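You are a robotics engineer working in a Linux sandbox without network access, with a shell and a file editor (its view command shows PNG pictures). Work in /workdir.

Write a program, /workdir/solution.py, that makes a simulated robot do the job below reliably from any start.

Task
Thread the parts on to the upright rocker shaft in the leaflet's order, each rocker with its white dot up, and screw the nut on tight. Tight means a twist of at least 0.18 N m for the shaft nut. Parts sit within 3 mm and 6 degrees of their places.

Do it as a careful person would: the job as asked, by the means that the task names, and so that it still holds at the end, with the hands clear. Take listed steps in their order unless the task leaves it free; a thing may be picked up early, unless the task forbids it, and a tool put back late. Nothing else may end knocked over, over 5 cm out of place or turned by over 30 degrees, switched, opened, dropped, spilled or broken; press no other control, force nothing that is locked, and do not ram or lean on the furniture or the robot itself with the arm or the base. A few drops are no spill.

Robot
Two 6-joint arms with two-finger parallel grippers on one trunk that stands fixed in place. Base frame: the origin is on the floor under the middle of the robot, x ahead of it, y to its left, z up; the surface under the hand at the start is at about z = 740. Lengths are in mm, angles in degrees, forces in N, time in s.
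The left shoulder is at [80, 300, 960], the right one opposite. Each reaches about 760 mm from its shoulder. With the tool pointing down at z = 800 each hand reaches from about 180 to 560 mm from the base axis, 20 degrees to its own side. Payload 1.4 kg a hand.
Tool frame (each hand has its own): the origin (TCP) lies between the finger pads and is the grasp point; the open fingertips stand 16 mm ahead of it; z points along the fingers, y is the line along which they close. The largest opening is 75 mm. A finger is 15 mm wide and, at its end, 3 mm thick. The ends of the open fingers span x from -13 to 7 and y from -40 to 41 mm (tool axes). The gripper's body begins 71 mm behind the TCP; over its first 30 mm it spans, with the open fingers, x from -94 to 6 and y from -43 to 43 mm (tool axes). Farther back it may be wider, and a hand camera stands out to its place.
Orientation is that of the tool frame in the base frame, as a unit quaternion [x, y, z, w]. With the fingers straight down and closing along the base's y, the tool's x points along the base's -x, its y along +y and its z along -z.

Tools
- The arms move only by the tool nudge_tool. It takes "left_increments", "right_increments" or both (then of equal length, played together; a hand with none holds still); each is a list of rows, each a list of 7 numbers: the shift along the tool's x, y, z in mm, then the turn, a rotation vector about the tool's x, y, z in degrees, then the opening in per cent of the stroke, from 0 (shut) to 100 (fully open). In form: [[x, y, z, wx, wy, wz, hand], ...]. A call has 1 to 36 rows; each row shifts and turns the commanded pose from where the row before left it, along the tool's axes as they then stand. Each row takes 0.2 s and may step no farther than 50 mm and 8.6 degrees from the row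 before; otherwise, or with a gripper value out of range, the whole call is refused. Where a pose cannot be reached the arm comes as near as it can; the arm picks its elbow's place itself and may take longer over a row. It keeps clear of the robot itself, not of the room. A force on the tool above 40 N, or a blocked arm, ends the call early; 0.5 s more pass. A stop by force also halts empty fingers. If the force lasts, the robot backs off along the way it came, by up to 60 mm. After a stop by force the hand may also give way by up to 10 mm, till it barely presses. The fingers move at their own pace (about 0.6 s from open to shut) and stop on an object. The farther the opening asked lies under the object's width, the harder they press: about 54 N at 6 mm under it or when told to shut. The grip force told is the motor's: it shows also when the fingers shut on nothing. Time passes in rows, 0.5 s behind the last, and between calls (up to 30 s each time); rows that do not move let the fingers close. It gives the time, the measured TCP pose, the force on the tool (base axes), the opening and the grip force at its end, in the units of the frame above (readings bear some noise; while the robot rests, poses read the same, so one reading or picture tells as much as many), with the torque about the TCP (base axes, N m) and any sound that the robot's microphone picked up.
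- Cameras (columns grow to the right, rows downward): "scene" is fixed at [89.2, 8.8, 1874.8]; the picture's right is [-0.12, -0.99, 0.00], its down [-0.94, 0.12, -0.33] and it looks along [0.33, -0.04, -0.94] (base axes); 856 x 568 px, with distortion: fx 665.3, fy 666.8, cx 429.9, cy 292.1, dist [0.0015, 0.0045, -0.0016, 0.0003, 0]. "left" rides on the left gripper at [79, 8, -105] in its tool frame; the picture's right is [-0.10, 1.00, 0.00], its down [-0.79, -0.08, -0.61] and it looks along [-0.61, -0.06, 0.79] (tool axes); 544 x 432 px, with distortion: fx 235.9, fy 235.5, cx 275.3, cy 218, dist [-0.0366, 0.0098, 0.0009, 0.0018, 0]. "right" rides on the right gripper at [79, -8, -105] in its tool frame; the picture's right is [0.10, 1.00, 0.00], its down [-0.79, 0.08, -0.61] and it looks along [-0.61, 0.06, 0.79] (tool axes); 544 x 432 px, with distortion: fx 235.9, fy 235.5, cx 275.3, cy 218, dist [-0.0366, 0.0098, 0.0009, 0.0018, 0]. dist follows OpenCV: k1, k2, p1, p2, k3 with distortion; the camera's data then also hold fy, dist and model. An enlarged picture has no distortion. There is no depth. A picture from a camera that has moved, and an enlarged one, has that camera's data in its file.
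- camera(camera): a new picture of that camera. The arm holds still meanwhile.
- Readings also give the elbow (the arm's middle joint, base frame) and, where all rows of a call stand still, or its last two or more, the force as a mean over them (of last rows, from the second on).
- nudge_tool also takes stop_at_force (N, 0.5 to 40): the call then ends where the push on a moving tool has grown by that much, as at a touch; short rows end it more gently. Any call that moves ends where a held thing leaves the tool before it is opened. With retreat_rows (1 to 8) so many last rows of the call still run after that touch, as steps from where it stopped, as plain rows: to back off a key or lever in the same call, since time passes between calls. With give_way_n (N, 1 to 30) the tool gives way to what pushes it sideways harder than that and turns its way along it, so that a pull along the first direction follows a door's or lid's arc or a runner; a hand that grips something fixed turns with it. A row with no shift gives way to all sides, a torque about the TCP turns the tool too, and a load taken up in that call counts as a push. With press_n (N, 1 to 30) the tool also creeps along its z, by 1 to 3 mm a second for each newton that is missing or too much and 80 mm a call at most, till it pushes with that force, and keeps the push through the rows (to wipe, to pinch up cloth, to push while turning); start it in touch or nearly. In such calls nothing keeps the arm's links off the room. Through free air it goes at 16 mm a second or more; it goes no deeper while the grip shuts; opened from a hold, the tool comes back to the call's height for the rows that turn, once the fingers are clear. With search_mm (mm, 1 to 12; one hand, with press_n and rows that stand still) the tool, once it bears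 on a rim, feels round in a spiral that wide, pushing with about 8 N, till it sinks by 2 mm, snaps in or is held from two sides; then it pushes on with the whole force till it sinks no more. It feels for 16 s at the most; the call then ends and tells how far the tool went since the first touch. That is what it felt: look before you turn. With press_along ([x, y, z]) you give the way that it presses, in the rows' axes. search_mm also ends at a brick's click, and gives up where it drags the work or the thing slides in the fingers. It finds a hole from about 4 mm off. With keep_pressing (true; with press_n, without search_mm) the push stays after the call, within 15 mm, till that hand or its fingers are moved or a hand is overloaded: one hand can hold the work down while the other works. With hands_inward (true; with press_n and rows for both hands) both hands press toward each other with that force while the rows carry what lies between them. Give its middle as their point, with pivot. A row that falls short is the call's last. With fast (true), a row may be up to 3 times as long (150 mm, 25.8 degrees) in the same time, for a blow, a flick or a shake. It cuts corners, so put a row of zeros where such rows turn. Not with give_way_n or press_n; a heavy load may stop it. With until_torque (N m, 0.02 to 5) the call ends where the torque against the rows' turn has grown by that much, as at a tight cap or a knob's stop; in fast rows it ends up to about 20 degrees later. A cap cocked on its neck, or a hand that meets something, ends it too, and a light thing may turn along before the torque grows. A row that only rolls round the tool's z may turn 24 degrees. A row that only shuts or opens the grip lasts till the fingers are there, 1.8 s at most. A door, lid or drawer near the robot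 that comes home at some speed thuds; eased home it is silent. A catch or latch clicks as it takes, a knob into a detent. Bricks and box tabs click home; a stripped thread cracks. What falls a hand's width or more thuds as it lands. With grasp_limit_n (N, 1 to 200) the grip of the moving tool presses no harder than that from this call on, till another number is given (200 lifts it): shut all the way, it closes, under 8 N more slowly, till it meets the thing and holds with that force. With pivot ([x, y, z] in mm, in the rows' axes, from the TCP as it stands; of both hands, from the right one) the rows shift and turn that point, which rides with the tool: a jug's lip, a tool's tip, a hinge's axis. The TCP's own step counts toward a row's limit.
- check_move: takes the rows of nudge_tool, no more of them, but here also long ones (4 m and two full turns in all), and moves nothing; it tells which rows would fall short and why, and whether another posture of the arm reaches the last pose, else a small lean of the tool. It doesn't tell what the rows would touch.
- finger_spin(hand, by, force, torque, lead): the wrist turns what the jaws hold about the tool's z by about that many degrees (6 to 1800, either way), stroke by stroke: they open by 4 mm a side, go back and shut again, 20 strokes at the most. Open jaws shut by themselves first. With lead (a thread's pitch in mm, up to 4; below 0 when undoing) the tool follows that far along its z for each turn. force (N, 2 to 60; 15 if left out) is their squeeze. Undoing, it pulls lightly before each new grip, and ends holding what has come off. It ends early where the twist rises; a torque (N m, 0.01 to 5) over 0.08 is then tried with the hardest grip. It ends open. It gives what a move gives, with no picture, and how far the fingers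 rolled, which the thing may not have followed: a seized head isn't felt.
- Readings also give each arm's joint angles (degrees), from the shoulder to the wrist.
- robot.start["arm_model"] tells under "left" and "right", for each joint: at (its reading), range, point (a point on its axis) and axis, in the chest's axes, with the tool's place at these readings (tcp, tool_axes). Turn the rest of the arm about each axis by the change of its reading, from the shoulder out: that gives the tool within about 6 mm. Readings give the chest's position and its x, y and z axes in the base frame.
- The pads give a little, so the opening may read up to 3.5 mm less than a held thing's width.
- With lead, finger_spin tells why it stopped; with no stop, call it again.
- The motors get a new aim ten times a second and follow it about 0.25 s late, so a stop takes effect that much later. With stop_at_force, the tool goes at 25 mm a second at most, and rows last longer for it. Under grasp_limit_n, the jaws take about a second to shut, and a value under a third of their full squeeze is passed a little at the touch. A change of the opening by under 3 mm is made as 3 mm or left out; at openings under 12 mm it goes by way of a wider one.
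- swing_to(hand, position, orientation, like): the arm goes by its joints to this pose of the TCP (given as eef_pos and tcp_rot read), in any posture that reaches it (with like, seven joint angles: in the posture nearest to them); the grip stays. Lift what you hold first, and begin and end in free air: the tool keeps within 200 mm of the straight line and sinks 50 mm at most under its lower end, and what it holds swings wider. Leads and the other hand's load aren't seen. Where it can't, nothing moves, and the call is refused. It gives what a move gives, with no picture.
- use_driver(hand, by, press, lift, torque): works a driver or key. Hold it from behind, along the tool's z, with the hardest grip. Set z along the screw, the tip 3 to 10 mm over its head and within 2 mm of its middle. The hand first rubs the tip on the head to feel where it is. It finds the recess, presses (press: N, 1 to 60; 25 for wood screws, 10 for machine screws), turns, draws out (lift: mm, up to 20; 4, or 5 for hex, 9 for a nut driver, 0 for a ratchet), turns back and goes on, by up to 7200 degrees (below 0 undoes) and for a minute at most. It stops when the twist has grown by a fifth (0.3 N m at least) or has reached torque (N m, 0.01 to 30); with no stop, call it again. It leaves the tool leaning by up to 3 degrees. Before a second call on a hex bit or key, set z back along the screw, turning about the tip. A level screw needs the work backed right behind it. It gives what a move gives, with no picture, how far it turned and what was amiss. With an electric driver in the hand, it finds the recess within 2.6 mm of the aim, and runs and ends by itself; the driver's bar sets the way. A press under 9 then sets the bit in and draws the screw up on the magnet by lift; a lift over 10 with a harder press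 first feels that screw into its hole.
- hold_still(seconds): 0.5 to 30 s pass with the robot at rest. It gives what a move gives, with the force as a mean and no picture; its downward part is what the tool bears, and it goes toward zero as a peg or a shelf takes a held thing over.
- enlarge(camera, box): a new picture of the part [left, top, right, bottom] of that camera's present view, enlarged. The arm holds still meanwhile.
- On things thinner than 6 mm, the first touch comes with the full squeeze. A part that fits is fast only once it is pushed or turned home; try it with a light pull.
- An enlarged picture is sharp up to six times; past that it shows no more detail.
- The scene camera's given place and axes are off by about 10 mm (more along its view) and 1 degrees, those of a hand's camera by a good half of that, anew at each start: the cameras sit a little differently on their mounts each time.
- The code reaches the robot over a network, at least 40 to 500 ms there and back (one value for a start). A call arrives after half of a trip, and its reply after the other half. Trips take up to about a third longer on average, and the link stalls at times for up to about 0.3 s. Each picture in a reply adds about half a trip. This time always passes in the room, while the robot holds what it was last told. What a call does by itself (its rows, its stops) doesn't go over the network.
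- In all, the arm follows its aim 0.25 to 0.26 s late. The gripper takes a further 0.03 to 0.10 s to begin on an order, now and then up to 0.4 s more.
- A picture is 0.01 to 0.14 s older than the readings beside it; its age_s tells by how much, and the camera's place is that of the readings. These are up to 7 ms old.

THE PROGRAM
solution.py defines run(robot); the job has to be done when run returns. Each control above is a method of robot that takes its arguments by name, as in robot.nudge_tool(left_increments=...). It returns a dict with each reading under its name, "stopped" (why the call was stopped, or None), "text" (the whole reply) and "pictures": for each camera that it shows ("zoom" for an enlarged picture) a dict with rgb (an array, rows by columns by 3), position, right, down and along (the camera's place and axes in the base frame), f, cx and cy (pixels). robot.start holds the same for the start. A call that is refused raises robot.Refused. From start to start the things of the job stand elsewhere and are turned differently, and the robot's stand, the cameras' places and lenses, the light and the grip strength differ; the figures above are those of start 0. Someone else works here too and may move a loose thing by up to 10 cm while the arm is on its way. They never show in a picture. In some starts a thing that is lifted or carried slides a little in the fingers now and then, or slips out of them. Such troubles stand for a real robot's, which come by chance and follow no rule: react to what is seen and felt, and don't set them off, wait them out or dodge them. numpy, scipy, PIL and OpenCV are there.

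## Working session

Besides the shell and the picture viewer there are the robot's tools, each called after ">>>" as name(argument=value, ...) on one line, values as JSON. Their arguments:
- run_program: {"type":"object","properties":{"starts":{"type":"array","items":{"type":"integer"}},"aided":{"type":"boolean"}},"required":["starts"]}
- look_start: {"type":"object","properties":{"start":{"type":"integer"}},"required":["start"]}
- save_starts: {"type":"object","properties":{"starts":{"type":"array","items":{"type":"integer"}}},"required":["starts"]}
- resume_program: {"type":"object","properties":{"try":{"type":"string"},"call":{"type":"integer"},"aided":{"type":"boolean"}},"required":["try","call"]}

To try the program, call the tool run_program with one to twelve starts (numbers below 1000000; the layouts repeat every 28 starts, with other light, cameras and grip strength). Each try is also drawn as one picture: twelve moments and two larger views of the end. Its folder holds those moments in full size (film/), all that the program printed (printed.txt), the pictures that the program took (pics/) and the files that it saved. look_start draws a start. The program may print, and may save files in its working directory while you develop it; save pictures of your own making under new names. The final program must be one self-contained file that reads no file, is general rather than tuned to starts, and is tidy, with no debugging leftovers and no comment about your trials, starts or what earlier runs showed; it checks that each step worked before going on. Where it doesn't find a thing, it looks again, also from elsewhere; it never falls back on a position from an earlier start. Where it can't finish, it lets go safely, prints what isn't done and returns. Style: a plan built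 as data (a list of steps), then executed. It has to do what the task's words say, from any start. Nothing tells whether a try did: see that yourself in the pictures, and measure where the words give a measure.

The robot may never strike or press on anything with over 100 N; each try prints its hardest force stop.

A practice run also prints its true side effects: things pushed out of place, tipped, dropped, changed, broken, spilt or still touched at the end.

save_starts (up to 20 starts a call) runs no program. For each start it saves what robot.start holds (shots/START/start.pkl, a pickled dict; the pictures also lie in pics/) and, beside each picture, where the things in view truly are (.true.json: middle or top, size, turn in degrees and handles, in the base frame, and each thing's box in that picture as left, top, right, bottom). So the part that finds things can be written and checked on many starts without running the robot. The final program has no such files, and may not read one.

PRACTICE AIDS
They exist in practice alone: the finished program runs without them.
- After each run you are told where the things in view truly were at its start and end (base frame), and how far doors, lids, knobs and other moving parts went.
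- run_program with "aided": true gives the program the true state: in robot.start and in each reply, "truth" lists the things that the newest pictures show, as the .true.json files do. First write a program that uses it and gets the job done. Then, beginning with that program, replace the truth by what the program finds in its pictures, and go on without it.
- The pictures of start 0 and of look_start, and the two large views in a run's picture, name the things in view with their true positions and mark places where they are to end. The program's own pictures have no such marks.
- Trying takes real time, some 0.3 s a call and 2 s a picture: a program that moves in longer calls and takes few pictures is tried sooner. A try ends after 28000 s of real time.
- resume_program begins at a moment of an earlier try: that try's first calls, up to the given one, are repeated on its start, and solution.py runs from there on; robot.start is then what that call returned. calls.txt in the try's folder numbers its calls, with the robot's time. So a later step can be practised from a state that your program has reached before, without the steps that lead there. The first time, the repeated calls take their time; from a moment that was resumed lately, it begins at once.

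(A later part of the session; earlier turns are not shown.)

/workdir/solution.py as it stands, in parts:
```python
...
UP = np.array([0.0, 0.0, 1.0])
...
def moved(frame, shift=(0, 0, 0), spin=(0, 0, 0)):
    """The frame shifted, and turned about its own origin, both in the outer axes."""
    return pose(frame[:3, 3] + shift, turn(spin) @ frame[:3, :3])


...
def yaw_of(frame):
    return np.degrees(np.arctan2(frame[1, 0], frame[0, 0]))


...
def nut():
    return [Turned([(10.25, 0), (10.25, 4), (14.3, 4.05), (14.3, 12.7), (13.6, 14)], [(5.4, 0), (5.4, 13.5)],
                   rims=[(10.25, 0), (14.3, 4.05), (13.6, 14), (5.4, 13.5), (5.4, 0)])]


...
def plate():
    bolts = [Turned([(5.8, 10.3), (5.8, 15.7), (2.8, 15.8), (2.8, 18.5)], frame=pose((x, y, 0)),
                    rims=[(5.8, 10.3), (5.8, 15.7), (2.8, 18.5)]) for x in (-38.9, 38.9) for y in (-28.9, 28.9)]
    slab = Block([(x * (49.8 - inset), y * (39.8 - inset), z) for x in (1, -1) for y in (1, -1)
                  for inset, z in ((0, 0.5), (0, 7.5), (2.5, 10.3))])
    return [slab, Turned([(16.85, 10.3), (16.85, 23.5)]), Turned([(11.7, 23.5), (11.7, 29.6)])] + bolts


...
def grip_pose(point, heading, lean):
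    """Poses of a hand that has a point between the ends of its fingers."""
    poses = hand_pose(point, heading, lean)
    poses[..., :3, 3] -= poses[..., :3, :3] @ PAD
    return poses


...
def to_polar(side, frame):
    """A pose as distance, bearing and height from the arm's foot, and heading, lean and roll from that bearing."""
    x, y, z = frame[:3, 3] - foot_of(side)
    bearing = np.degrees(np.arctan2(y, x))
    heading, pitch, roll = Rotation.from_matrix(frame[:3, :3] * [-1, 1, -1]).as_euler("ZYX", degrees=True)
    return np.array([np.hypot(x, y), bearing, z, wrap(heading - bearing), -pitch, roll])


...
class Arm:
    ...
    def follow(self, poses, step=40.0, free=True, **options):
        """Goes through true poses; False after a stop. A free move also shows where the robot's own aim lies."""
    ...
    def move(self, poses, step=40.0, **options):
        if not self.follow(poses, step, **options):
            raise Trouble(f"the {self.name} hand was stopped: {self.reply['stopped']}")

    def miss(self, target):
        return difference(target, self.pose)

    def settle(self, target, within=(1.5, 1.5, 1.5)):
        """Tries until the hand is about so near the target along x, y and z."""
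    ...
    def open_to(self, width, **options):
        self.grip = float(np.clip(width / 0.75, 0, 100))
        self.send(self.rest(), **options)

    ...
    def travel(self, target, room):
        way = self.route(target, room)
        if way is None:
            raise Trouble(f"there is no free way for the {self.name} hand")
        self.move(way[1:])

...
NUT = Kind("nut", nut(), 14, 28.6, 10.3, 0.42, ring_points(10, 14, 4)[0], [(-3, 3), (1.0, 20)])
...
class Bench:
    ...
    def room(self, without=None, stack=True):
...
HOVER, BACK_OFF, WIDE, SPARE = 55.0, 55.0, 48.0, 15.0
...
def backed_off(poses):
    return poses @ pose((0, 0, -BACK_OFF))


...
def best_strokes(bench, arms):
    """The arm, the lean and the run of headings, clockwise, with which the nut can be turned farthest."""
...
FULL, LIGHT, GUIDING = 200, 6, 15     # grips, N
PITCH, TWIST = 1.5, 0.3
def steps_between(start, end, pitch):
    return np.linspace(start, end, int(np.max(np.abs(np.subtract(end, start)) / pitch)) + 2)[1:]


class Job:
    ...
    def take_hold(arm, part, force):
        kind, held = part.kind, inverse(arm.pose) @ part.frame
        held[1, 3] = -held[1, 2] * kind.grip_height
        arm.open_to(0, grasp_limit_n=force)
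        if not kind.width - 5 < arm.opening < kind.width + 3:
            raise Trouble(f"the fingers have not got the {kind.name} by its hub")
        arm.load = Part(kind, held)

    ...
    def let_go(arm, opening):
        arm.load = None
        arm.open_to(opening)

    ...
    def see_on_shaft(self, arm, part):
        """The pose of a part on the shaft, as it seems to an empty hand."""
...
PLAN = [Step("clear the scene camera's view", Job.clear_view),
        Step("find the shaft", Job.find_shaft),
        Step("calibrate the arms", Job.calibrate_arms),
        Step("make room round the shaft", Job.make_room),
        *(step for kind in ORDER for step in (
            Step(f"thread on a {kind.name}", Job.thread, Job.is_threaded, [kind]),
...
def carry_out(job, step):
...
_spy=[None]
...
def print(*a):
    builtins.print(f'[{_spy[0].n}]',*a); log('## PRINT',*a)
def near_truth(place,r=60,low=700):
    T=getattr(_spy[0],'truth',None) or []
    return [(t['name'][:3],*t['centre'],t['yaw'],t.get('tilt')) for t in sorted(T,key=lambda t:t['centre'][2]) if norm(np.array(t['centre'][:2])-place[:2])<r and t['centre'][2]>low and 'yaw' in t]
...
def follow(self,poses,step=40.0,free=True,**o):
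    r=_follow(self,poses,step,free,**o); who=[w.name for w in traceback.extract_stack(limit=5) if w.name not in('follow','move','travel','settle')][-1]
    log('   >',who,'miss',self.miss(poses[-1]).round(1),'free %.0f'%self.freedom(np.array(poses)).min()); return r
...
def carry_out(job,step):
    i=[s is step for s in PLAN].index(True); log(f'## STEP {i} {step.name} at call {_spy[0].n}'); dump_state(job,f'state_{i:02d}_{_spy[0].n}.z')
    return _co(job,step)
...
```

```bash
cd /workdir && cat dbg.py dbg2.py dev.py lg.sh resume.sh build.sh ed.py mk.py t24.py; ls runs
```

```text
# ---- debugging aids (development only)
import pickle, time
np.set_printoptions(precision=2,suppress=True,linewidth=220)
def draw(pic,solids,T,screens=(),im=None,col=(0,255,0),pitch=1.2):
    P,_=outline(solids,carry(inverse(T),pic.frame[:3,3]),pitch,[(s,inverse(T)@f) for s,f in screens]); uv=pic.project(carry(T,P))
    if im is None: im=(255*(pic.rgb[:,:,::-1]/255.)**.65).astype(np.uint8).copy()
    for u,v in uv[pic.shows(uv)]: cv2.circle(im,(int(round(u)),int(round(v))),0,col,-1)
    return im
_n=[0]
def save(im,name):
    _n[0]+=1; cv2.imwrite(f'd{_n[0]:03d}_{name}.png',im)
class Spy:
    def __init__(s,r): s.r=r; s.start=r.start; s.Refused=r.Refused; s.n=0; s.f=open('log.txt','w'); s.rec=[]; s.keys=set(r.start)
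    def __getattr__(s,k):
        def call(**kw):
            o=getattr(s.r,k)(**kw); s.n+=1
            if k=='nudge_tool':
                h='left' if 'left_increments' in kw else 'right'
                s.f.write(f"{s.n} t{o['time']} {h} rows{len(kw[h+'_increments'])} g{kw[h+'_increments'][-1][6]:.0f} { {a:b for a,b in kw.items() if 'incr' not in a} } pos{o[h+'_eef_pos']} o{o[h+'_opening']} gf{o[h+'_gripper_force']} F{o[h+'_contact_force']} T{o[h+'_torque']} heard={o.get('heard')} stop={o['stopped']}\n")
                s.rec.append((s.n,h,kw,{a:b for a,b in o.items() if a not in('pictures','truth')}))
                extra={a:b for a,b in o.items() if a not in s.keys and a not in('heard','stopped','text') and 'mean force' not in a and 'allow a turn' not in a}
                if extra: s.f.write(f"# extra {extra}\n")
            else: s.f.write(f"{s.n} {k} {kw}\n")
            if o.get('truth'): s.truth=o['truth']
            s.f.flush(); return o
        return call


# ---- tracing (development only)
import traceback, base64, builtins
_spy=[None]
def log(*a):
    _spy[0].f.write(' '.join(str(x) for x in a)+'\n'); _spy[0].f.flush()
def print(*a):
    builtins.print(f'[{_spy[0].n}]',*a); log('## PRINT',*a)
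def near_truth(place,r=60,low=700):
    T=getattr(_spy[0],'truth',None) or []
    return [(t['name'][:3],*t['centre'],t['yaw'],t.get('tilt')) for t in sorted(T,key=lambda t:t['centre'][2]) if norm(np.array(t['centre'][:2])-place[:2])<r and t['centre'][2]>low and 'yaw' in t]
_locate=locate
def locate(picture,solids,prior,doubt,screens=(),tries=24,pitch=1.0):
    t=time.process_time(); fit=_locate(picture,solids,prior,doubt,screens,tries,pitch)
    who=traceback.extract_stack(limit=4); who=[w.name for w in who if w.name not in('locate','find','wrapped')][-1]
    extra=''
    if who=='see_load':
        tr=[t for t in near_truth(fit.frame[:3,3],30) if abs(t[3]-fit.frame[2,3]-8)<9]; extra=f'yaw {yaw_of(fit.frame):.1f} z {fit.frame[2,3]:.1f} tilt {tilt_of(fit.frame):.1f} true {[(t[3:]) for t in tr]}'
    log(f'# fit d{_n[0]+1:03d} {who} q{fit.quality:.2f} d',difference(fit.frame,prior).round(1),extra)
    im=draw(picture,solids,fit.frame,screens); _n[0]+=1; cv2.imwrite(f'd{_n[0]:03d}_{who}.jpg',im); return fit
_choose=choose
def choose(bench,arms,parts,*a):
    t=time.process_time(); c=_choose(bench,arms,parts,*a)
    log('## choice',c.how,c.part.kind.name,c.part.frame[:2,3].round(),round(yaw_of(c.part.frame)),c.hold.arm.name,c.hold[1:],f'm{c.merit:.1f}',tuple(np.round(c.goal,1).tolist()) if c.how=='take' else (c.goal[:2,3].round(),round(yaw_of(c.goal))),f'cpu{time.process_time()-t:.1f}'); return c
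_identify=identify
def identify(picture,place,screens=()):
    p=_identify(picture,place,screens); log('## lump',place[:2],p and (p.kind.name,p.frame[:2,3].round(),round(yaw_of(p.frame)),round(tilt_of(p.frame)))); return p
_bf=best_fit
def best_fit(picture,solids,guesses,reach,doubt,screens=(),pitch=1.2):
    fit=_bf(picture,solids,guesses,reach,doubt,screens,pitch); who=traceback.extract_stack(limit=2)[0].name
    if who not in('identify','find_plate'):
        _n[0]+=1; log(f'# best d{_n[0]:03d} {who} q{fit.quality:.2f}',fit.frame[:3,3].round(1),f'yaw {yaw_of(fit.frame):.1f} tilt {tilt_of(fit.frame):.1f}'); cv2.imwrite(f'd{_n[0]:03d}_{who}.jpg',draw(picture,solids,fit.frame,screens))
    return fit
_fos=Bench.find_on_shaft
def fos(self,kind,*a):
    p=_fos(self,kind,*a); log('## stack',kind.name,p and difference(p.frame,self.on_shaft(self.seat)).round(1)[[2,5]],'truth',[(t[0],*t[3:]) for t in near_truth(self.plate[:3,3],45,760)]); return p
Bench.find_on_shaft=fos
_follow=Arm.follow
def follow(self,poses,step=40.0,free=True,**o):
    r=_follow(self,poses,step,free,**o); who=[w.name for w in traceback.extract_stack(limit=5) if w.name not in('follow','move','travel','settle')][-1]
    log('   >',who,'miss',self.miss(poses[-1]).round(1),'free %.0f'%self.freedom(np.array(poses)).min()); return r
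Arm.follow=follow
_cc=Arm.calibrate_camera
def cc(self):
    _cc(self); log('## mount',round(self.mount_quality,2),difference(self.mount,self.told_mount))
Arm.calibrate_camera=cc
def _plain(x):
    if isinstance(x,Part): return ('Part',x.kind.name,x.frame)
    if isinstance(x,list): return [_plain(y) for y in x]
    return x
def _rich(x):
    if isinstance(x,tuple) and x and isinstance(x[0],str) and x[0]=='Part': return Part([k for k in KINDS if k.name==x[1]][0],x[2])
    if isinstance(x,list): return [_rich(y) for y in x]
    return x
def dump_state(job,name):
    objs=[job,job.bench,*job.arms]
    S=[{k:_plain(v) for k,v in vars(o).items() if k not in('robot','bench','arms','whole','reply','lens','rng')} for o in objs]
    S[2]['lens'],S[3]['lens']=[dict(a.lens,rgb=a.lens['rgb']*0) for a in job.arms]
    import zlib; open(name,'wb').write(zlib.compress(pickle.dumps(S)))
_co=carry_out
def carry_out(job,step):
    i=[s is step for s in PLAN].index(True); log(f'## STEP {i} {step.name} at call {_spy[0].n}'); dump_state(job,f'state_{i:02d}_{_spy[0].n}.z')
    return _co(job,step)
RESUME=None
_run=run
def run(robot):
    if RESUME:
        import zlib; i,n,blob=RESUME; S=pickle.loads(zlib.decompress(base64.b64decode(blob)))
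        robot.start.setdefault('pictures',{}); robot.start['pictures'].update(left=S[2]['lens'],right=S[3]['lens'])
        if 'left_eef_pos' not in robot.start: robot.start.update({k:v for k,v in robot.hold_still(seconds=0.5).items() if k!='pictures'}); n+=1
    _spy[0]=Spy(robot); t=time.process_time()
    try:
        if RESUME:
            _spy[0].n=n; job=Job(_spy[0])
            for o,s in zip([job,job.bench,*job.arms],S): vars(o).update({k:_rich(v) for k,v in s.items()})
            job.bench.overview()
            if 'experiment' in globals(): experiment(job)
            else:
                for step in PLAN[i:]:
                    if not carry_out(job,step): print('Not done',step.name); break
        else: _run(_spy[0])
    except Exception: traceback.print_exc(limit=-4)
    pickle.dump(({a:b for a,b in robot.start.items() if a!='pictures'},_spy[0].rec),open('rec.pkl','wb'))
    print('cpu',round(time.process_time()-t))
import glob,pickle,json,sys,time
for f in sorted(glob.glob('/workdir/src/[a-y]_*.py')): exec(compile(open(f).read(),f,'exec'))
np.set_printoptions(precision=2,suppress=True,linewidth=200)
def draw(pic,solids,T,k=2,screens=(),gamma=.6,crop=True,im=None,col=(0,255,0),pitch=1.0):
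    P,_=outline(solids,carry(inverse(T),pic.frame[:3,3]),pitch,[(s,inverse(T)@f) for s,f in screens]); uv=pic.project(carry(T,P))
    if im is None:
        im=(255*(pic.rgb[:,:,::-1]/255.)**gamma).astype(np.uint8); im=cv2.resize(im,None,fx=k,fy=k,interpolation=cv2.INTER_CUBIC)
    for u,v in uv[pic.shows(uv)]: cv2.circle(im,(int(round((u+.5)*k-.5)),int(round((v+.5)*k-.5))),1 if k>1 else 0,col,-1)
    if crop and pic.shows(uv).any():
        uv=uv[pic.shows(uv)]; a=np.maximum(uv.min(0)-12,0)*k; b=(uv.max(0)+12)*k; im=im[int(a[1]):int(b[1]),int(a[0]):int(b[0])]
    return im
def sheet(ims,out='/workdir/view/a.png',W=1700):
    rows=[[]]
    for im in ims:
        if sum(i.shape[1] for i in rows[-1])+im.shape[1]>W and rows[-1]: rows.append([])
        rows[-1].append(im[:,:W])
    o=[]
    for r in rows:
        H=max(i.shape[0] for i in r); x=np.hstack([np.pad(i,((0,H-i.shape[0]),(0,0),(0,0))) for i in r]); o.append(np.pad(x,((0,0),(0,W-x.shape[1]),(0,0))))
    cv2.imwrite(out,np.vstack(o))
def load(s): return pickle.load(open(f'/workdir/shots/{s}/start.pkl','rb'))
def truth(s,c='scene'): return json.load(open(f'/workdir/shots/{s}/pics/000_{c}.true.json'))['things']
SH={'exhaust rocker':(rocker(36),(3.5,0)),'inlet rocker':(rocker(32),(1.5,0)),'shaft pedestal':(pedestal(),(0,-9)),'end collar':(collar(),(0,0)),'shaft nut':(nut(),(0,0)),'spacer spring':(spring(),(0,0))}
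def tpose(t): return level([*t['centre'][:2],740],t['yaw'])@pose(-np.r_[SH[t['name']][1],0])
def tplate(s):
    if s%28==23: return level([340,-370,740],-135)
    c=[t['centre'] for t in truth(s%28) if t['name']=='new spacer'][0]; return level([c[0]+60,c[1]+370,740],-90)
def shot(path):
    d=json.load(open(path.replace('.png','.json'))); d['rgb']=cv2.imread(path)[:,:,::-1]; return d
def scatter(x,y,c=None,title='',size=(480,300),yr=None):
    x,y=np.array(x,float),np.array(y,float); W,H=size; im=np.full((H,W,3),255,np.uint8); x0,x1=x.min(),x.max()+1e-9; y0,y1=yr or (y.min(),y.max()+1e-9)
    X=lambda v:int(40+(v-x0)/(x1-x0)*(W-50)); Y=lambda v:int(H-20-(v-y0)/(y1-y0)*(H-40))
    for v in np.linspace(y0,y1,7): cv2.line(im,(40,Y(v)),(W,Y(v)),(220,220,220)); cv2.putText(im,f'{v:.1f}',(0,Y(v)+4),0,.38,(0,0,0))
    for v in np.linspace(x0,x1,5): cv2.putText(im,f'{v:.1f}',(X(v)-22,H-4),0,.38,(0,0,0))
    for i in range(len(x)):
        t=0 if c is None else float(np.clip(c[i],-1,1)); cv2.circle(im,(X(x[i]),Y(y[i])),2,(int(128-127*t),int(150*(1-abs(t))),int(128+127*t)),-1)
    cv2.putText(im,title,(50,14),0,.5,(0,0,0)); return im
def _rich(x):
    if isinstance(x,tuple) and x and isinstance(x[0],str) and x[0]=='Part': return Part([k for k in KINDS if k.name==x[1]][0],x[2])
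    if isinstance(x,list): return [_rich(y) for y in x]
    return x
def state(run,step):
    import zlib,types
    S=pickle.loads(zlib.decompress(open(glob.glob(f'/workdir/runs/{run}*/state_{step:02d}_*.z')[0],'rb').read()))
    d=load(0); d.setdefault('stopped',None); job=Job(types.SimpleNamespace(start=d))
    for o,s in zip([job,job.bench,*job.arms],S): vars(o).update({k:_rich(v) for k,v in s.items()})
    return job
#!/bin/bash
# compact log: lg.sh RUN from to   (call numbers)
python3 - "$@" <<'PY'
import sys,re,glob
d=glob.glob(f'/workdir/runs/{sys.argv[1]}*')[0]; a,b=(int(x) for x in sys.argv[2:4]); only=len(sys.argv)>4; n=0; out=[]
for l in open(d+'/log.txt'):
    l=l.rstrip(); m=re.match(r'(\d+) ',l)
    if m: n=int(m[1])
    if not a<=n<=b: continue
    if m and (' enlarge ' in l or ' camera ' in l): continue
    l=re.sub(r'\[\s+','[',re.sub(r'\s+',' ',l)).replace(' heard=None','').replace(' stop=None','').replace(' {}','').replace("'grasp_limit_n': ",'N').replace('array','')
    l=re.sub(r' pos\[[^]]*\]','',l).replace(', ',' ').replace('. ',' ').replace('.]',']')
    if l.startswith(' >'):
        if not only: out[-1]+=l
    elif not(only and m and 'stop=' not in l and 'heard' not in l): out.append(l[:200] if not only else f'{n} '+l[:170])
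print('\n'.join(out))
PY
#!/bin/bash
# resume.sh RUN STEP [expfile] : debug build that goes on from that step
cd /workdir; ./build.sh dbg; f=$(ls runs/$1*/state_$(printf %02d $2)_*.z | head -1); n=$(echo $f | sed 's/.*_\([0-9]*\)\.z/\1/')
echo "RESUME=($2,$n,'$(base64 -w0 $f)')" >> solution.py; [ -n "$3" ] && cat $3 >> solution.py; echo "resume $(dirname $f | xargs basename) call $n"
#!/bin/bash
cd /workdir; if [ "$1" = exp ]; then cat src/[a-y]_*.py dbg.py exp.py > solution.py; elif [ "$1" = dbg ]; then cat src/[a-y]_*.py dbg.py dbg2.py > solution.py; else cat src/[a-y]_*.py > solution.py; fi; python3 -m py_compile solution.py
def sub(path,a,b):
    s=open(path).read(); assert s.count(a)==1,(path,a,s.count(a)); open(path,'w').write(s.replace(a,b))
def between(path,a,b,new):
    s=open(path).read(); i=s.index(a); j=s.index(b,i); open(path,'w').write(s[:i]+new+s[j:])
import sys,cv2,numpy as np
# mk.py out cols scale files...
out,cols,sc=sys.argv[1],int(sys.argv[2]),float(sys.argv[3])
ims=[cv2.imread(f) for f in sys.argv[4:]]
H=max(i.shape[0] for i in ims);W=max(i.shape[1] for i in ims)
o=[]
for f,i in zip(sys.argv[4:],ims):
    i=cv2.copyMakeBorder(i,0,H-i.shape[0],0,W-i.shape[1],0); i=cv2.resize(i,None,fx=sc,fy=sc,interpolation=cv2.INTER_AREA)
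    cv2.putText(i,f.split('/')[-1][:-4],(4,16),0,.5,(0,255,255),1); o.append(i)
while len(o)%cols: o.append(o[0]*0)
cv2.imwrite(out,np.vstack([np.hstack(o[i:i+cols]) for i in range(0,len(o),cols)]))
# offline planning over all layouts, from the truth
from dev import *
class FakeRobot:
    def __init__(s,d): s.start=d
NAME={'exhaust rocker':EXHAUST,'inlet rocker':INLET,'shaft pedestal':PEDESTAL,'end collar':COLLAR,'shaft nut':NUT,'spacer spring':SPRING}
ORDER=[INLET,PEDESTAL,EXHAUST,SPRING]*2+[INLET,PEDESTAL,EXHAUST,COLLAR,NUT]
def setup(s):
    d=load(s); d.setdefault('stopped',None); r=FakeRobot(d); arms=[Arm(r,n) for n in SIDES]; b=Bench(r); b.plate=tplate(s) if s!=23 else level([373,-345,740],-135)
    T={}
    for c in ('scene','left','right'):
        for t in truth(s,c):
            if t['name'] in NAME: T[tuple(t['centre'])]=t
    b.parts=[Part(NAME[t['name']],tpose(t)) for t in T.values()]
    b.top=Chart(Picture(d['pictures']['scene'])).top
    return arms,b
def clearings(b):
    g=carry(b.plate@level([0,0,0],90),list(itertools.product(range(-150,130,6),range(-290,226,6),[0]))); B=np.vstack([p.balls for p in b.parts])
    w=(norm(g[:,None,:2]-B[:,:2])-B[:,3]).min(1); d=norm(g-b.plate[:3,3]); ok=(w>46)&(d>120)&(d<290)
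    return list(thinned(g[ok][np.argsort(-w[ok])],55))
if __name__=='__main__':
  for s in map(int,sys.argv[1:]):
    arms,b=setup(s); out=[]; t0=time.time()
    for k in ORDER:
        for _ in range(5):
            ps=[p for p in b.parts if p.kind is k]
            if not ps: out.append('?'); break
            b.clearings=clearings(b)
            try: m,how,part,h,c=choose(b,arms,ps)
            except Trouble as e: out.append('XXX'+k.name[:3]+str([p.frame[:2,3] for p in ps])); b.parts.remove(ps[0]); break
            if isinstance(c,Course):
                e=bench_ease([h],part.frame,k.grip_height,WIDE,b.room(without=part))[0]
                out.append(f"{h.arm.name[0]}{h.lean}/{min(c.merit,e):.0f}"+(f'd{c.drop}' if c.drop else '')+('' if len(b.stack)<9 or c.lean==h.lean else 'R')); b.parts.remove(part); break
            out.append(f'[{h.arm.name[0]}{h.lean}'+('S' if how=='slide' else '')+f'/{m:.1f}'+']'); part.frame=c
        b.stack.append(Part(k,b.on_shaft(b.seat)))
    print(s,*out,round(time.time()-t0))
002_start1
004_start0
005_start2
006_start2
007_start2
008_start10
008_start2
008_start20
009_start2
010_start2
011_start12
011_start14
011_start2
012_start2
013_start2
014_start2
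015_start12
015_start2
016_start0
016_start21
016_start23
016_start35
016_start41
016_start5
017_start21
017_start41
017_start5
017_start51
018_start2
019_start2
020_start14
020_start2
021_start2
022_start14
022_start2
023_start2
024_start2
025_start2
026_start2
027_start2
```

```bash
cd /workdir && ls runs/027_start2 | grep -v jpg | head -20; cat runs/027_start2/printed.txt | tail -20; ./lg.sh 027 520 700 | tail -40
```

```text
calls.txt
film
film.png
log.txt
pics
printed.txt
rec.pkl
solution.py
state_26_420.z
state_27_445.z
state_28_445.z
state_29_469.z
[555] cpu 4
520 t1071.0 left rows17 g0 {'fast': True 'until_torque': 0.3} o26.2 gf49.7 F[-4.0 0.6 0.6] T[-0.03 0.11 0.02] > tighten miss [-0.4 -1 -0.9 -0 0 -0.7] free 27
521 t1072.2 left rows1 g64 o48.3 gf0.1 F[-3.8 0.6 -1.3] T[0.06 -0.02 0.07]
522 t1076.6 left rows18 g64 o48.3 gf0.0 F[-2.1 6.5 -2.2] T[-0.09 0.02 -0.03] > tighten miss [0.7 -0.4 -0.4 -0.2 -0.2 -0.1] free 26
523 t1078.2 left rows1 g0 {N200} o26.2 gf49.8 F[-1.6 4.3 -0.1] T[-0.05 0.0 -0.07]
524 t1082.4 left rows17 g0 {'fast': True 'until_torque': 0.3} o26.2 gf49.6 F[-4.6 0.4 -0.6] T[-0.12 0.01 0.01] > tighten miss [-0.4 -0.9 -0.4 -0.1 -0 -0.4] free 27
525 t1084.4 left rows1 g64 o48.3 gf0.0 F[-0.4 -0.2 -0.2] T[-0.03 -0.01 -0.03]
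526 t1088.8 left rows18 g64 o48.3 gf0.0 F[-4.2 6.3 -1.9] T[0.0 0.04 0.0] > tighten miss [1.1 -0 0.4 -0.2 -0 -0.3] free 26
# fit d019 see_on_shaft q0.73 d [-0.4 0 0 0.1 0.1 -0 ]
528 t1090.3 left rows1 g0 {N200} o26.2 gf50.3 F[-0.9 3.2 0.5] T[-0.11 0.02 -0.03]
529 t1094.9 left rows17 g0 {'fast': True 'until_torque': 0.3} o26.2 gf50.1 F[-3.7 0.9 -0.7] T[-0.09 -0.07 0.01] > tighten miss [-0.7 -1.2 -0.3 -0 -0 -0.4] free 27
530 t1096.9 left rows1 g64 o48.3 gf0.1 F[0.2 -0.3 -0.1] T[0.02 0.01 0.0]
531 t1101.2 left rows18 g64 o48.3 gf0.0 F[-0.6 4.1 -1.3] T[-0.05 0.04 -0.05] > tighten miss [0.6 0.4 -0.4 0.3 0.2 -0.2] free 26
532 t1102.9 left rows1 g0 {N200} o26.2 gf50.1 F[-1.7 4.5 0.5] T[-0.09 0.05 -0.03]
533 t1107.5 left rows17 g0 {'fast': True 'until_torque': 0.3} o26.2 gf50.0 F[-4.8 1.2 0.6] T[-0.05 -0.08 0.03] > tighten miss [-0.8 -1.2 -0.4 -0.2 -0.1 -0.3] free 27
534 t1109.0 left rows1 g64 o48.3 gf0.0 F[0.2 0.4 0.1] T[-0.03 0.02 -0.02]
535 t1113.4 left rows18 g64 o48.3 gf0.2 F[-0.1 2.2 -0.7] T[-0.07 0.03 -0.03] > tighten miss [-0.5 0.2 -0.4 0 0.2 0.4] free 26
536 t1114.6 left rows1 g0 {N200} o26.2 gf49.9 F[-0.5 0.9 0.7] T[0.01 0.15 -0.03]
537 t1118.7 left rows17 g0 {'fast': True 'until_torque': 0.3} o26.2 gf50.1 F[-3.5 0.9 -0.4] T[-0.02 -0.15 0.0] > tighten miss [-0.7 -0.5 -0.6 0 0 -0.1] free 27
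538 t1120.7 left rows1 g64 o48.3 gf0.0 F[-0.3 -0.8 -0.3] T[-0.02 -0.01 -0.01]
539 t1125.1 left rows18 g64 o48.3 gf0.0 F[-1.1 4.9 -1.5] T[-0.04 0.03 -0.02] > tighten miss [0.3 0.4 0.1 0.1 0 -0.2] free 26
540 t1126.8 left rows1 g0 {N200} o26.2 gf49.8 F[-3.2 4.9 -0.2] T[-0.06 -0.03 0.0]
541 t1130.9 left rows17 g0 {'fast': True 'until_torque': 0.3} o26.2 gf49.9 F[-2.7 0.4 -0.4] T[-0.06 -0.04 0.0] > tighten miss [-0.6 -1.1 -1 -0.3 -0.1 -0.4] free 27
542 t1132.1 left rows1 g64 o48.3 gf0.0 F[1.6 -1.8 1.0] T[0.08 0.01 0.03]
543 t1136.5 left rows18 g64 o48.3 gf0.0 F[0.8 -0.4 0.3] T[-0.01 0.06 -0.02] > tighten miss [0.3 -0.1 -0.9 0 -0.1 0 ] free 26
# fit d020 see_on_shaft q0.69 d [-0.3 -0.2 0.2 0 0 -0 ]
545 t1138.1 left rows1 g0 {N200} o26.2 gf49.8 F[-1.6 4.9 -0.4] T[-0.2 -0.09 -0.07]
546 t1142.7 left rows17 g0 {'fast': True 'until_torque': 0.3} o26.2 gf49.8 F[-3.9 0.8 0.1] T[0.01 -0.06 0.05] > tighten miss [-1 -1.4 -0.5 -0.3 -0 -0.6] free 27
547 t1144.7 left rows1 g64 o48.3 gf0.0 F[-0.1 0.5 -0.1] T[-0.02 -0.03 0.01]
548 t1149.0 left rows18 g64 o48.3 gf0.2 F[-3.4 8.0 -2.4] T[-0.09 0.04 -0.08] > tighten miss [0.5 0.5 -0.7 -0 0 0 ] free 26
549 t1150.7 left rows1 g0 {N200} o26.2 gf49.3 F[-2.0 4.6 -0.3] T[-0.1 -0.1 0.04]
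550 t1156.7 left rows17 g0 {'fast': True 'until_torque': 0.3} o26.2 gf50.1 F[1.0 0.1 2.6] T[0.14 -0.04 -0.02] stop=stopped in row 13 (left hand): the torque grew by the amount asked; the commanded pos
# extra {'stopped in row 13 (left hand)': 'the torque grew by the amount asked; the commanded pose is now the measured one'} > tighten miss [4.4 -0.1 -2 -0 -0.4 -33.4] free 27
551 t1157.8 left rows1 g64 o48.3 gf0.0 F[1.2 -0.9 1.7] T[-0.02 0.01 -0.05]
552 t1160.0 left rows7 g64 o48.3 gf0.0 F[0.7 -1.5 -1.8] T[-0.02 -0.03 0.08] > tighten miss [-0.5 -0.5 1.2 -0.1 0.4 -0.3] free 49
553 t1166.6 left rows29 g64 o48.3 gf0.1 F[1.7 1.1 -0.7] T[0.03 -0.01 -0.02] > park miss [3.3 3.2 4.9 1.1 -0.3 -0.4] free 14
# best d021 find_on_shaft q0.90 [401.7 51.9 955.4] yaw -95.4 tilt 0.5
## stack nut [-1.1 -5.6] truth [('inl' 777.0 -89.0 0) ('sha' 793.0 -91.0 0) ('exh' 809.0 -91.0 0) ('spa' 826.0 -142.0 0) ('inl' 843.0 -92.0 0) ('sha' 859.0 -92.0 0) ('exh' 875.0 -93.0 0) ('spa' 892.0 
## PRINT cpu 4
```

```bash
cd /workdir && cat exp_nut.py | head -60; ./lg.sh 025 500 700 | tail -70
```

```text
def experiment(job):
    for step in PLAN[26:28]: carry_out(job,step)
    self=job; kind=NUT; bench=job.bench; R=_spy[0]
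    (arm, _, lean, _), course = self.fetch(kind)
    def show(tag):
        r=arm.reply; R.camera(camera='scene'); T1=near_truth(job.bench.plate[:3,3],45,900); R.camera(camera=arm.name)
        builtins.print(tag,'Tz',r[arm.name+'_torque'][2],'h%.1f'%(yaw_of(arm.pose)%360-180),'g',r[arm.name+'_gripper_force'],[t[4] for t in near_truth(job.bench.plate[:3,3],45,900)],[t[3] for t in near_truth(job.bench.plate[:3,3],45,955)],r.get('heard') or '', 'STOP' if r['stopped'] else '')
    foot = self.aim_at_tip(arm, course.first)
    self.lower(arm, foot, TIP - 6, 2.0, 5.0)
    headings = course.first + np.arange(-60, 61, 3.0)
    reach = arm.freedom(grip_pose(foot[:3, 3] + (TIP + 3) * UP, headings, lean))
    low, high = headings[reach > 1][[0, -1]]
    self.swing(arm, moved(foot, (TIP - 7) * UP), low - course.first)
    height = TIP - 7
    self.let_go(arm, 44)
    def back():
        centre = foot[:3, 3] + (height + kind.grip_height) * UP
        way = grip_pose(centre, steps_between(yaw_of(arm.pose)%360-180, high, 7.5), lean)
        arm.move(way, 16.0); arm.settle(way[-1]); return centre
    for i in range(16):
        centre=back()
        arm.open_to(0, grasp_limit_n=TURNING)
        free = arm.follow(grip_pose(centre - UP, steps_between(high, low, 5.0), lean), 12.0, free=False, until_torque=TIGHT)
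        if i>12 or not free: show(i)
        arm.open_to(44)
        height = max(bench.seat, height - PITCH * (high - low) / 360)
    for force in (30,30,30,200):
        centre=back(); arm.open_to(0, grasp_limit_n=force); show('shut')
        for a in np.arange(high,low+5,-12):
            arm.follow(grip_pose(centre - UP, steps_between(a, a-12, 4.0), lean), 12.0, free=False); show(force)
            if arm.reply[arm.name+'_torque'][2]>0.25 and a<high-30: break
        arm.open_to(44); show('open')
506 t1076.8 right rows1 g59 o44.5 gf0.0 F[-2.8 -4.0 -1.5] T[0.05 0.0 0.0]
507 t1081.0 right rows17 g59 o44.5 gf0.0 F[-5.0 -1.7 -2.8] T[-0.04 -0.05 -0.06] > back miss [-0.2 1.3 0.6 -0.1 -0.2 0.1] free 5
508 t1082.8 right rows1 g0 {N30} o26.6 gf27.0 F[1.3 1.0 3.3] T[-0.09 -0.06 -0.02]
509 t1091.7 right rows25 g0 {'until_torque': 0.25} o26.6 gf25.2 F[-1.3 -1.4 0.1] T[-0.06 0.05 -0.01] > experiment miss [1.6 -1.3 -0.1 -0 -0.3 -0.6] free 9
510 t1092.9 right rows1 g59 o44.5 gf0.2 F[0.2 0.1 0.2] T[0.05 0.07 0.04]
511 t1097.2 right rows18 g59 o44.5 gf0.1 F[-7.2 -3.8 -2.4] T[-0.05 -0.06 -0.04] > back miss [-0.8 1.7 0.6 0 0.1 0.2] free 5
512 t1098.4 right rows2 g59 o44.5 gf0.1 F[-5.3 -2.7 -2.2] T[0.02 -0.02 -0.01] > back miss [-0.3 0.1 0.9 -0.1 -0 -0.2] free 5
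513 t1100.2 right rows1 g0 {N30} o26.6 gf26.7 F[2.8 0.9 3.8] T[0.02 -0.18 0.03]
514 t1107.5 right rows25 g0 {'until_torque': 0.25} o26.6 gf27.0 F[-3.9 -5.4 -0.2] T[0.11 0.0 0.08] > experiment miss [1 -1.2 -0.1 -0.2 -0.1 -0.4] free 9
515 t1108.7 right rows1 g59 o43.7 gf0.1 F[-1.2 -1.4 0.7] T[-0.02 0.06 0.06]
516 t1112.8 right rows17 g59 o43.7 gf0.2 F[-4.3 -1.3 -2.1] T[-0.02 0.0 -0.03] > back miss [-0.1 1 -0 -0.1 0.2 0.1] free 5
517 t1114.4 right rows1 g0 {N30} o27.0 gf28.4 F[1.5 0.7 2.7] T[-0.05 -0.06 -0.01]
518 t1121.0 right rows25 g0 {'until_torque': 0.25} o26.6 gf27.3 F[-0.7 -1.4 0.3] T[-0.1 0.13 0.07] > experiment miss [1.3 -1.3 -0.3 -0.2 -0.4 -0.8] free 9
521 t1122.9 right rows1 g59 o43.7 gf0.0 F[-3.9 -4.6 -1.5] T[0.08 0.01 0.07]
522 t1127.3 right rows18 g59 o43.7 gf0.0 F[-4.4 -2.7 -2.2] T[-0.04 -0.03 -0.04] > back miss [-1.2 1.2 0.5 0.2 -0.1 0.3] free 5
523 t1128.5 right rows2 g59 o43.7 gf0.1 F[4.2 2.7 1.7] T[-0.03 -0.01 -0.07] > back miss [-0.6 0.2 -0.9 -0.1 0.1 -0 ] free 5
524 t1130.0 right rows1 g0 {N30} o27.0 gf27.2 F[4.8 2.8 2.1] T[-0.03 0.18 0.02]
525 t1135.8 right rows25 g0 {'until_torque': 0.25} o27.0 gf27.5 F[-0.9 -2.5 0.2] T[-0.15 0.16 0.11] > experiment miss [0.8 -1 -0.1 -0.2 -0.1 -0.7] free 9
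528 t1137.7 right rows1 g59 o43.7 gf0.0 F[-0.8 -1.3 -0.1] T[0.05 0.06 0.09]
529 t1142.0 right rows17 g59 o43.7 gf0.0 F[4.3 2.1 1.8] T[-0.1 0.04 -0.11] > back miss [-0.4 1.6 0.7 -0 -0.1 0 ] free 5
530 t1143.1 right rows2 g59 o43.7 gf0.0 F[-4.2 -2.8 -0.6] T[-0.01 0.0 0.01] > back miss [0.8 0.2 0.5 0.1 -0.2 -0.1] free 5
531 t1144.7 right rows1 g0 {N30} o27.0 gf27.6 F[-0.5 -1.0 0.2] T[0.02 0.0 -0.03]
532 t1154.4 right rows25 g0 {'until_torque': 0.25} o27.0 gf27.2 F[-3.5 -4.3 -1.4] T[-0.12 0.09 0.07] > experiment miss [1.4 -1 1.4 -0.3 -0.1 -1 ] free 10
535 t1156.3 right rows1 g59 o44.1 gf0.1 F[-5.5 -8.1 -3.6] T[0.05 0.01 0.02]
536 t1160.7 right rows18 g59 o44.1 gf0.0 F[-5.4 -3.1 -1.1] T[-0.05 -0.02 -0.07] > back miss [-1.1 1.5 0.6 -0.2 0.2 0.4] free 6
537 t1161.8 right rows2 g59 o44.1 gf0.2 F[-5.2 -2.2 -3.0] T[0.06 -0.01 0.01] > back miss [0.2 -0.2 -1 -0.1 0.1 -0.3] free 6
538 t1163.4 right rows1 g0 {N30} o27.0 gf27.7 F[0.9 0.3 2.1] T[-0.06 0.06 0.02]
541 t1165.9 right rows5 g0 o27.0 gf27.4 F[4.7 2.7 3.4] T[-0.07 -0.02 0.05] > experiment miss [1.1 0.2 -1.7 -0.5 -0.1 -0.4] free 9
544 t1168.4 right rows5 g0 o27.0 gf27.5 F[3.1 1.7 1.5] T[0.04 -0.17 0.08] > experiment miss [1.6 -0.2 -1.7 -0.5 -0.1 -0.9] free 21
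547 t1170.9 right rows5 g0 o27.0 gf27.5 F[4.6 2.8 3.1] T[-0.03 0.18 0.06] > experiment miss [1.6 0 -1.9 -0.6 0 -0.3] free 29
550 t1173.5 right rows5 g0 o27.0 gf27.7 F[-2.4 -1.2 -1.4] T[0.0 -0.03 0.06] > experiment miss [1.7 0.2 -1.3 -0.5 0 -0.3] free 34
553 t1176.0 right rows5 g0 o27.0 gf27.0 F[0.0 -0.4 0.3] T[-0.03 -0.09 0.03] > experiment miss [2 -0.3 -1.6 -0.4 0.1 -0.4] free 37
556 t1178.5 right rows5 g0 o27.0 gf27.5 F[-3.7 -3.8 0.9] T[-0.04 -0.08 0.09] > experiment miss [2 -0.2 -1.1 -0.4 0.3 -0.6] free 37
559 t1181.0 right rows5 g0 o27.0 gf27.4 F[-3.9 -4.1 -0.6] T[0.1 -0.01 0.05] > experiment miss [2.1 -0.4 -1.1 -0.1 -0.2 -0.6] free 33
562 t1183.5 right rows5 g0 o27.0 gf26.6 F[-2.5 -4.5 0.6] T[0.05 -0.03 0.06] > experiment miss [2.2 -0.7 -1.1 -0.2 -0.1 -0.3] free 27
565 t1186.0 right rows5 g0 o27.0 gf26.9 F[-3.2 -3.9 -0.3] T[0.0 -0.01 0.06] > experiment miss [2.3 -1.2 -1.3 -0.3 -0 -0.5] free 18
568 t1188.5 right rows5 g0 o27.0 gf26.8 F[-2.0 -3.3 0.1] T[0.14 -0.04 0.0] > experiment miss [1.5 -1.4 -1.3 -0.3 -0.3 -0.4] free 6
571 t1190.4 right rows1 g59 o44.1 gf0.1 F[0.9 -1.0 1.1] T[0.01 0.08 0.03]
574 t1195.5 right rows18 g59 o44.1 gf0.0 F[-5.6 -2.8 -2.1] T[-0.02 -0.03 -0.02] > back miss [0.6 1.3 0.5 0 0.1 0.3] free 6
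575 t1196.7 right rows2 g59 o44.1 gf0.1 F[-5.4 -2.1 -3.3] T[0.01 -0.03 -0.03] > back miss [-0.4 0.5 -0.2 -0.2 0.3 -0.1] free 6
576 t1198.4 right rows1 g0 {N30} o27.0 gf27.3 F[-6.3 -3.8 -0.1] T[0.01 -0.1 0.0]
579 t1200.9 right rows5 g0 o27.0 gf26.9 F[4.0 1.5 1.2] T[-0.07 0.03 0.09] > experiment miss [1.3 -1 -0.9 -0.7 -0.2 -0.9] free 9
582 t1203.4 right rows5 g0 o27.0 gf27.2 F[3.1 3.0 1.3] T[-0.01 -0.06 0.05] > experiment miss [1.4 -1.2 -0.8 -0.5 -0 -0.5] free 21
585 t1205.9 right rows5 g0 o27.0 gf27.3 F[1.0 1.0 -0.6] T[0.04 -0.06 0.05] > experiment miss [1.4 -1 -0.8 -0.5 0 -0.5] free 29
588 t1208.4 right rows5 g0 o27.0 gf27.4 F[2.1 1.1 -0.1] T[-0.03 0.0 0.06] > experiment miss [1.3 -1 -0.7 -0.1 -0 -0.5] free 34
591 t1211.0 right rows5 g0 o27.0 gf28.0 F[2.9 1.4 0.7] T[-0.11 -0.01 0.1] > experiment miss [1.3 -0.8 -0.8 -0.4 0.2 -1 ] free 37
594 t1213.4 right rows5 g0 o27.0 gf26.9 F[-3.5 -4.9 0.1] T[0.05 -0.08 0.13] > experiment miss [1.4 -1.4 -0.5 -0.1 0 -1 ] free 37
597 t1215.9 right rows5 g0 o27.0 gf26.5 F[-2.9 -4.5 -0.1] T[-0.03 -0.1 0.11] > experiment miss [1.6 -1.4 -0.4 -0.1 0.2 -0.9] free 33
600 t1218.5 right rows5 g0 o26.2 gf29.0 F[-3.9 -4.8 -0.1] T[-0.06 -0.04 0.14] > experiment miss [1.3 -1.1 -0.4 0.1 -0.1 -1.1] free 27
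603 t1221.0 right rows5 g0 o26.2 gf28.3 F[0.2 0.3 -0.2] T[-0.15 0.02 0.17] > experiment miss [1.5 -1.6 -0.5 0 -0.2 -1.2] free 18
606 t1223.5 right rows5 g0 o26.2 gf28.3 F[-3.3 -5.3 0.7] T[-0.15 0.15 0.2] > experiment miss [1.6 -1.8 -0.4 -0.1 -0.4 -1.5] free 6
609 t1225.4 right rows1 g59 o44.5 gf0.1 F[-3.8 -4.8 -1.8] T[0.04 0.01 0.08]
612 t1230.5 right rows18 g59 o44.5 gf0.0 F[-4.3 -2.1 -1.9] T[-0.05 0.0 -0.04] > back miss [1.2 0.3 0.4 -0.1 -0.2 -0.1] free 6
613 t1232.0 right rows1 g0 {N30} o26.2 gf26.3 F[-4.2 -1.0 0.6] T[-0.02 -0.14 -0.03]
616 t1234.6 right rows5 g0 o27.0 gf27.9 F[5.9 2.3 2.1] T[0.01 -0.08 0.23] > experiment miss [1.3 -2 -0.6 -0.6 0.2 -1.4] free 9
619 t1237.1 right rows5 g0 o27.0 gf28.7 F[4.9 2.5 1.4] T[-0.02 -0.03 0.17] > experiment miss [1.4 -1.4 -0.8 -0.6 0.4 -0.8] free 21
622 t1239.6 right rows5 g0 o26.2 gf26.4 F[3.8 2.6 1.2] T[-0.07 -0.1 0.19] > experiment miss [1.2 -0.9 -0.7 -0.4 0.2 -1.4] free 29
625 t1242.1 right rows5 g0 o27.0 gf28.9 F[4.1 2.6 1.0] T[-0.13 -0.02 0.25] > experiment miss [1.2 -1.2 -0.7 -0.1 0.5 -1.8] free 34
628 t1244.6 right rows5 g0 o26.6 gf28.1 F[1.7 1.6 -0.7] T[-0.05 -0.2 0.13] > experiment miss [1.2 -1.2 -0.6 -0.1 0.3 -1.2] free 37
631 t1247.1 right rows5 g0 o26.2 gf26.5 F[-1.5 -3.1 -0.9] T[-0.08 -0.04 0.32] > experiment miss [1.1 -1.4 -0.1 0.1 0.5 -2.1] free 37
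634 t1249.0 right rows1 g59 o44.5 gf0.1 F[-3.1 -3.4 -2.0] T[0.05 -0.07 0.08]
637 t1252.9 right rows12 g59 o44.5 gf0.0 F[-5.1 -3.5 -2.9] T[-0.04 -0.02 0.0] > back miss [2 -0.4 0.2 -0.2 -0.2 0.2] free 6
638 t1254.1 right rows2 g59 o44.5 gf0.0 F[0.8 1.4 1.9] T[0.03 0.03 -0.01] > back miss [-0.9 -0.8 0.6 0.1 0.1 -0.1] free 6
639 t1255.2 right rows1 g0 {N200} o26.6 gf50.2 F[-2.3 -1.4 -0.1] T[0.0 -0.04 -0.05]
642 t1257.8 right rows5 g0 o26.2 gf49.8 F[6.3 2.7 1.2] T[0.05 -0.04 0.29] > experiment miss [1.4 -2 -0.4 -0.6 0.5 -1.7] free 9
645 t1260.3 right rows5 g0 o26.2 gf49.6 F[-0.1 -1.0 0.1] T[-0.05 -0.11 0.38] > experiment miss [1.1 -1.7 -0.4 -0.6 0.8 -2.5] free 21
648 t1262.8 right rows5 g0 o26.6 gf50.0 F[1.9 0.8 0.5] T[-0.08 -0.08 0.42] > experiment miss [0.8 -1.8 -0.1 -0.2 0.8 -2.9] free 29
651 t1265.3 right rows5 g0 o27.0 gf50.1 F[2.5 0.9 -0.5] T[-0.07 -0.08 0.3] > experiment miss [0.5 -1.8 -0.1 -0.3 0.8 -2 ] free 34
654 t1267.2 right rows1 g59 o43.7 gf0.0 F[0.9 0.3 -0.8] T[0.02 -0.05 0.1]
## PRINT cpu 5
```

```bash
cd /workdir && cat > exp_nut.py <<'E'
def experiment(job):
    for step in PLAN[26:29]: carry_out(job,step)
    self=job; kind=NUT; bench=job.bench; R=_spy[0]; nut=bench.newest
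    arm, lean, headings = best_strokes(bench, self.arms)
    def show(tag):
        r=arm.reply; R.camera(camera='scene')
        builtins.print(tag,'t',r['time'],'Tz',r[arm.name+'_torque'][2],'h%.1f'%(yaw_of(arm.pose)%360-180),'m%.1f'%M[0],[t[4] for t in near_truth(job.bench.plate[:3,3],45,900)],r.get('heard') or '', 'STOP' if r['stopped'] else '')
    M=[0]
    def around(some_headings, sink=0.0):
        return grip_pose(nut.frame[:3, 3] + (kind.grip_height - sink) * UP, some_headings, lean)
    arm.open_to(WIDE, grasp_limit_n=FULL)
    arm.travel(backed_off(around(headings[0])), bench.room())
    nut.frame = self.see_on_shaft(arm, nut); show('begin')
    for stroke in range(25):
        arm.move(around(headings[::-1] if stroke else headings[:1]), 17.0 if stroke else 8.0)
        if stroke % 4 == 0:
            nut.frame = self.see_on_shaft(arm, nut)
        arm.settle(around(headings[0]))
        self.take_hold(arm, nut, FULL)
        ran_free = arm.follow(around(headings[1:], 1.0), 17.0, free=False, until_torque=0.15)
        M[0]=arm.miss(around(headings[-1]))[5]; r=arm.reply
        self.let_go(arm, WIDE); arm.reply=r
        if stroke>12: show(stroke)
        if not ran_free: break
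        nut.frame = moved(nut.frame, -UP * PITCH * np.ptp(headings) / 360)
    h=yaw_of(arm.pose)%360-180
    arm.move(around(steps_between(h,30+to_polar(arm.side,bench.plate)[1],7.5)),17.0); h=30+to_polar(arm.side,bench.plate)[1]
    arm.settle(around(h)); self.take_hold(arm,nut,FULL); show('shut')
    for a in (3,3,3,3,6,6,12,12):
        h-=a; arm.follow([around(h,1.0)],17.0,free=False); M[0]=arm.miss(around(h))[5]; show(a)
    self.let_go(arm,WIDE); show('open')
E
./resume.sh 022_start2 15 exp_nut.py && sed -i 's/^RESUME=(15,/RESUME=(26,/' solution.py
```

```text
resume 022_start2 call 419
```

>>> resume_program(try="022_start2", call=419, aided=true)

```text
start 2: the program ran to its end; ended at 1204 s after 158 calls; force stops 0; side effects: none; picture: runs/028_start2/film.png
truly, at the start (base frame, mm): inlet rocker middle [512.0, 92.0, 747.0], turned 135.0 degrees; shaft pedestal middle [320.0, 188.0, 749.0], turned -82.0 degrees; exhaust rocker middle [274.0, -207.0, 747.0], turned 136.0 degrees; spacer spring middle [309.0, 36.0, 750.0], turned -92.0 degrees; inlet rocker middle [639.0, 214.0, 747.0], turned -34.0 degrees; shaft pedestal middle [296.0, -109.0, 749.0], turned 145.0 degrees; exhaust rocker middle [454.0, -214.0, 747.0], turned -167.0 degrees; spacer spring middle [291.0, 265.0, 750.0], turned -9.0 degrees; inlet rocker middle [500.0, -68.0, 747.0], turned 6.0 degrees; shaft pedestal middle [429.0, 177.0, 749.0], turned 31.0 degrees; exhaust rocker middle [534.0, -235.0, 747.0], turned -89.0 degrees; end collar middle [500.0, -15.0, 744.0], turned -62.0 degrees; shaft nut middle [579.0, 0.0, 747.0], turned -127.0 degrees; new nozzle middle [435.0, -330.0, 767.0], turned 90.0 degrees; new spacer middle [345.0, -330.0,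 746.0], turned 90.0 degrees; rusty spacer middle [535.0, -330.0, 746.0], turned 90.0 degrees
truly, at the end (base frame, mm): inlet rocker middle [406.0, 38.0, 909.0], turned -95.0 degrees; shaft pedestal middle [395.0, 40.0, 793.0], turned -91.0 degrees; exhaust rocker middle [405.0, 36.0, 809.0], turned -91.0 degrees; spacer spring middle [405.0, 40.0, 892.0], turned -132.0 degrees; inlet rocker middle [406.0, 38.0, 777.0], turned -90.0 degrees; shaft pedestal middle [395.0, 40.0, 859.0], turned -94.0 degrees; exhaust rocker middle [405.0, 36.0, 875.0], turned -94.0 degrees; spacer spring middle [405.0, 39.0, 826.0], turned -143.0 degrees; inlet rocker middle [406.0, 37.0, 843.0], turned -93.0 degrees; shaft pedestal middle [396.0, 41.0, 925.0], turned -96.0 degrees; exhaust rocker middle [405.0, 35.0, 941.0], turned -99.0 degrees; end collar middle [405.0, 40.0, 952.0], turned -82.0 degrees; shaft nut middle [405.0, 40.0, 963.0], turned -125.0 degrees; leaflet middle [765.0, -77.0, 873.0], turned -103.0 degrees; new spacer middle [345.0, -330.0, 746.0], turned 90.0 degrees; new nozzle middle [435.0, -330.0, 767.0], turned 90.0 degrees
truly, parts that move: right spares cupboard door turns from 0 (shut) to 105 (open) degrees: 0 at the start, 0 to 0 on the way, 0 at the end
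begin t 936.7 Tz 0.02 h24.5 m0.0 [-89.0, -91.0, -74.0, -152.0]  
13 t 1126.7 Tz 0.04 h-95.4 m-0.6 [-89.0, -89.0, -91.0, -74.0, -20.0]  
14 t 1140.7 Tz 0.04 h-95.0 m-0.8 [-89.0, -89.0, -91.0, -74.0, -140.0]  
15 t 1154.9 Tz 0.04 h-95.7 m-0.5 [-89.0, -89.0, -91.0, -74.0, 100.0]  
16 t 1169.6 Tz 0.04 h-95.6 m-0.5 [-89.0, -89.0, -91.0, -74.0, -20.0]  
17 t 1182.7 Tz 0.02 h-42.4 m-53.7 [-91.0, -92.0, -94.0, -77.0, -86.0]  STOP
shut t 1188.7 Tz -0.02 h-6.3 m-53.7 [-91.0, -92.0, -94.0, -77.0, -86.0]  
3 t 1190.3 Tz 0.1 h-8.2 m-0.6 [-91.0, -92.0, -94.0, -77.0, -87.0]  
3 t 1191.8 Tz 0.14 h-11.0 m-0.8 [-91.0, -92.0, -94.0, -78.0, -89.0]  
3 t 1193.4 Tz 0.13 h-13.9 m-1.0 [-92.0, -93.0, -95.0, -78.0, -91.0]  
3 t 1194.9 Tz 0.11 h-16.7 m-0.9 [-92.0, -93.0, -95.0, -79.0, -94.0]  
6 t 1196.4 Tz 0.19 h-22.5 m-1.3 [-93.0, -94.0, -96.0, -79.0, -99.0]  
6 t 1198.0 Tz 0.2 h-28.4 m-1.2 [-93.0, -94.0, -97.0, -80.0, -104.0]  
12 t 1199.7 Tz 0.24 h-39.8 m-1.5 [-94.0, -95.0, -98.0, -81.0, -115.0]  
12 t 1201.5 Tz 0.27 h-51.1 m-1.8 [-95.0, -96.0, -99.0, -82.0, -125.0]  
open t 1203.0 Tz 0.07 h-53.5 m-1.8 [-95.0, -96.0, -99.0, -82.0, -125.0]  
[577] cpu 5
```

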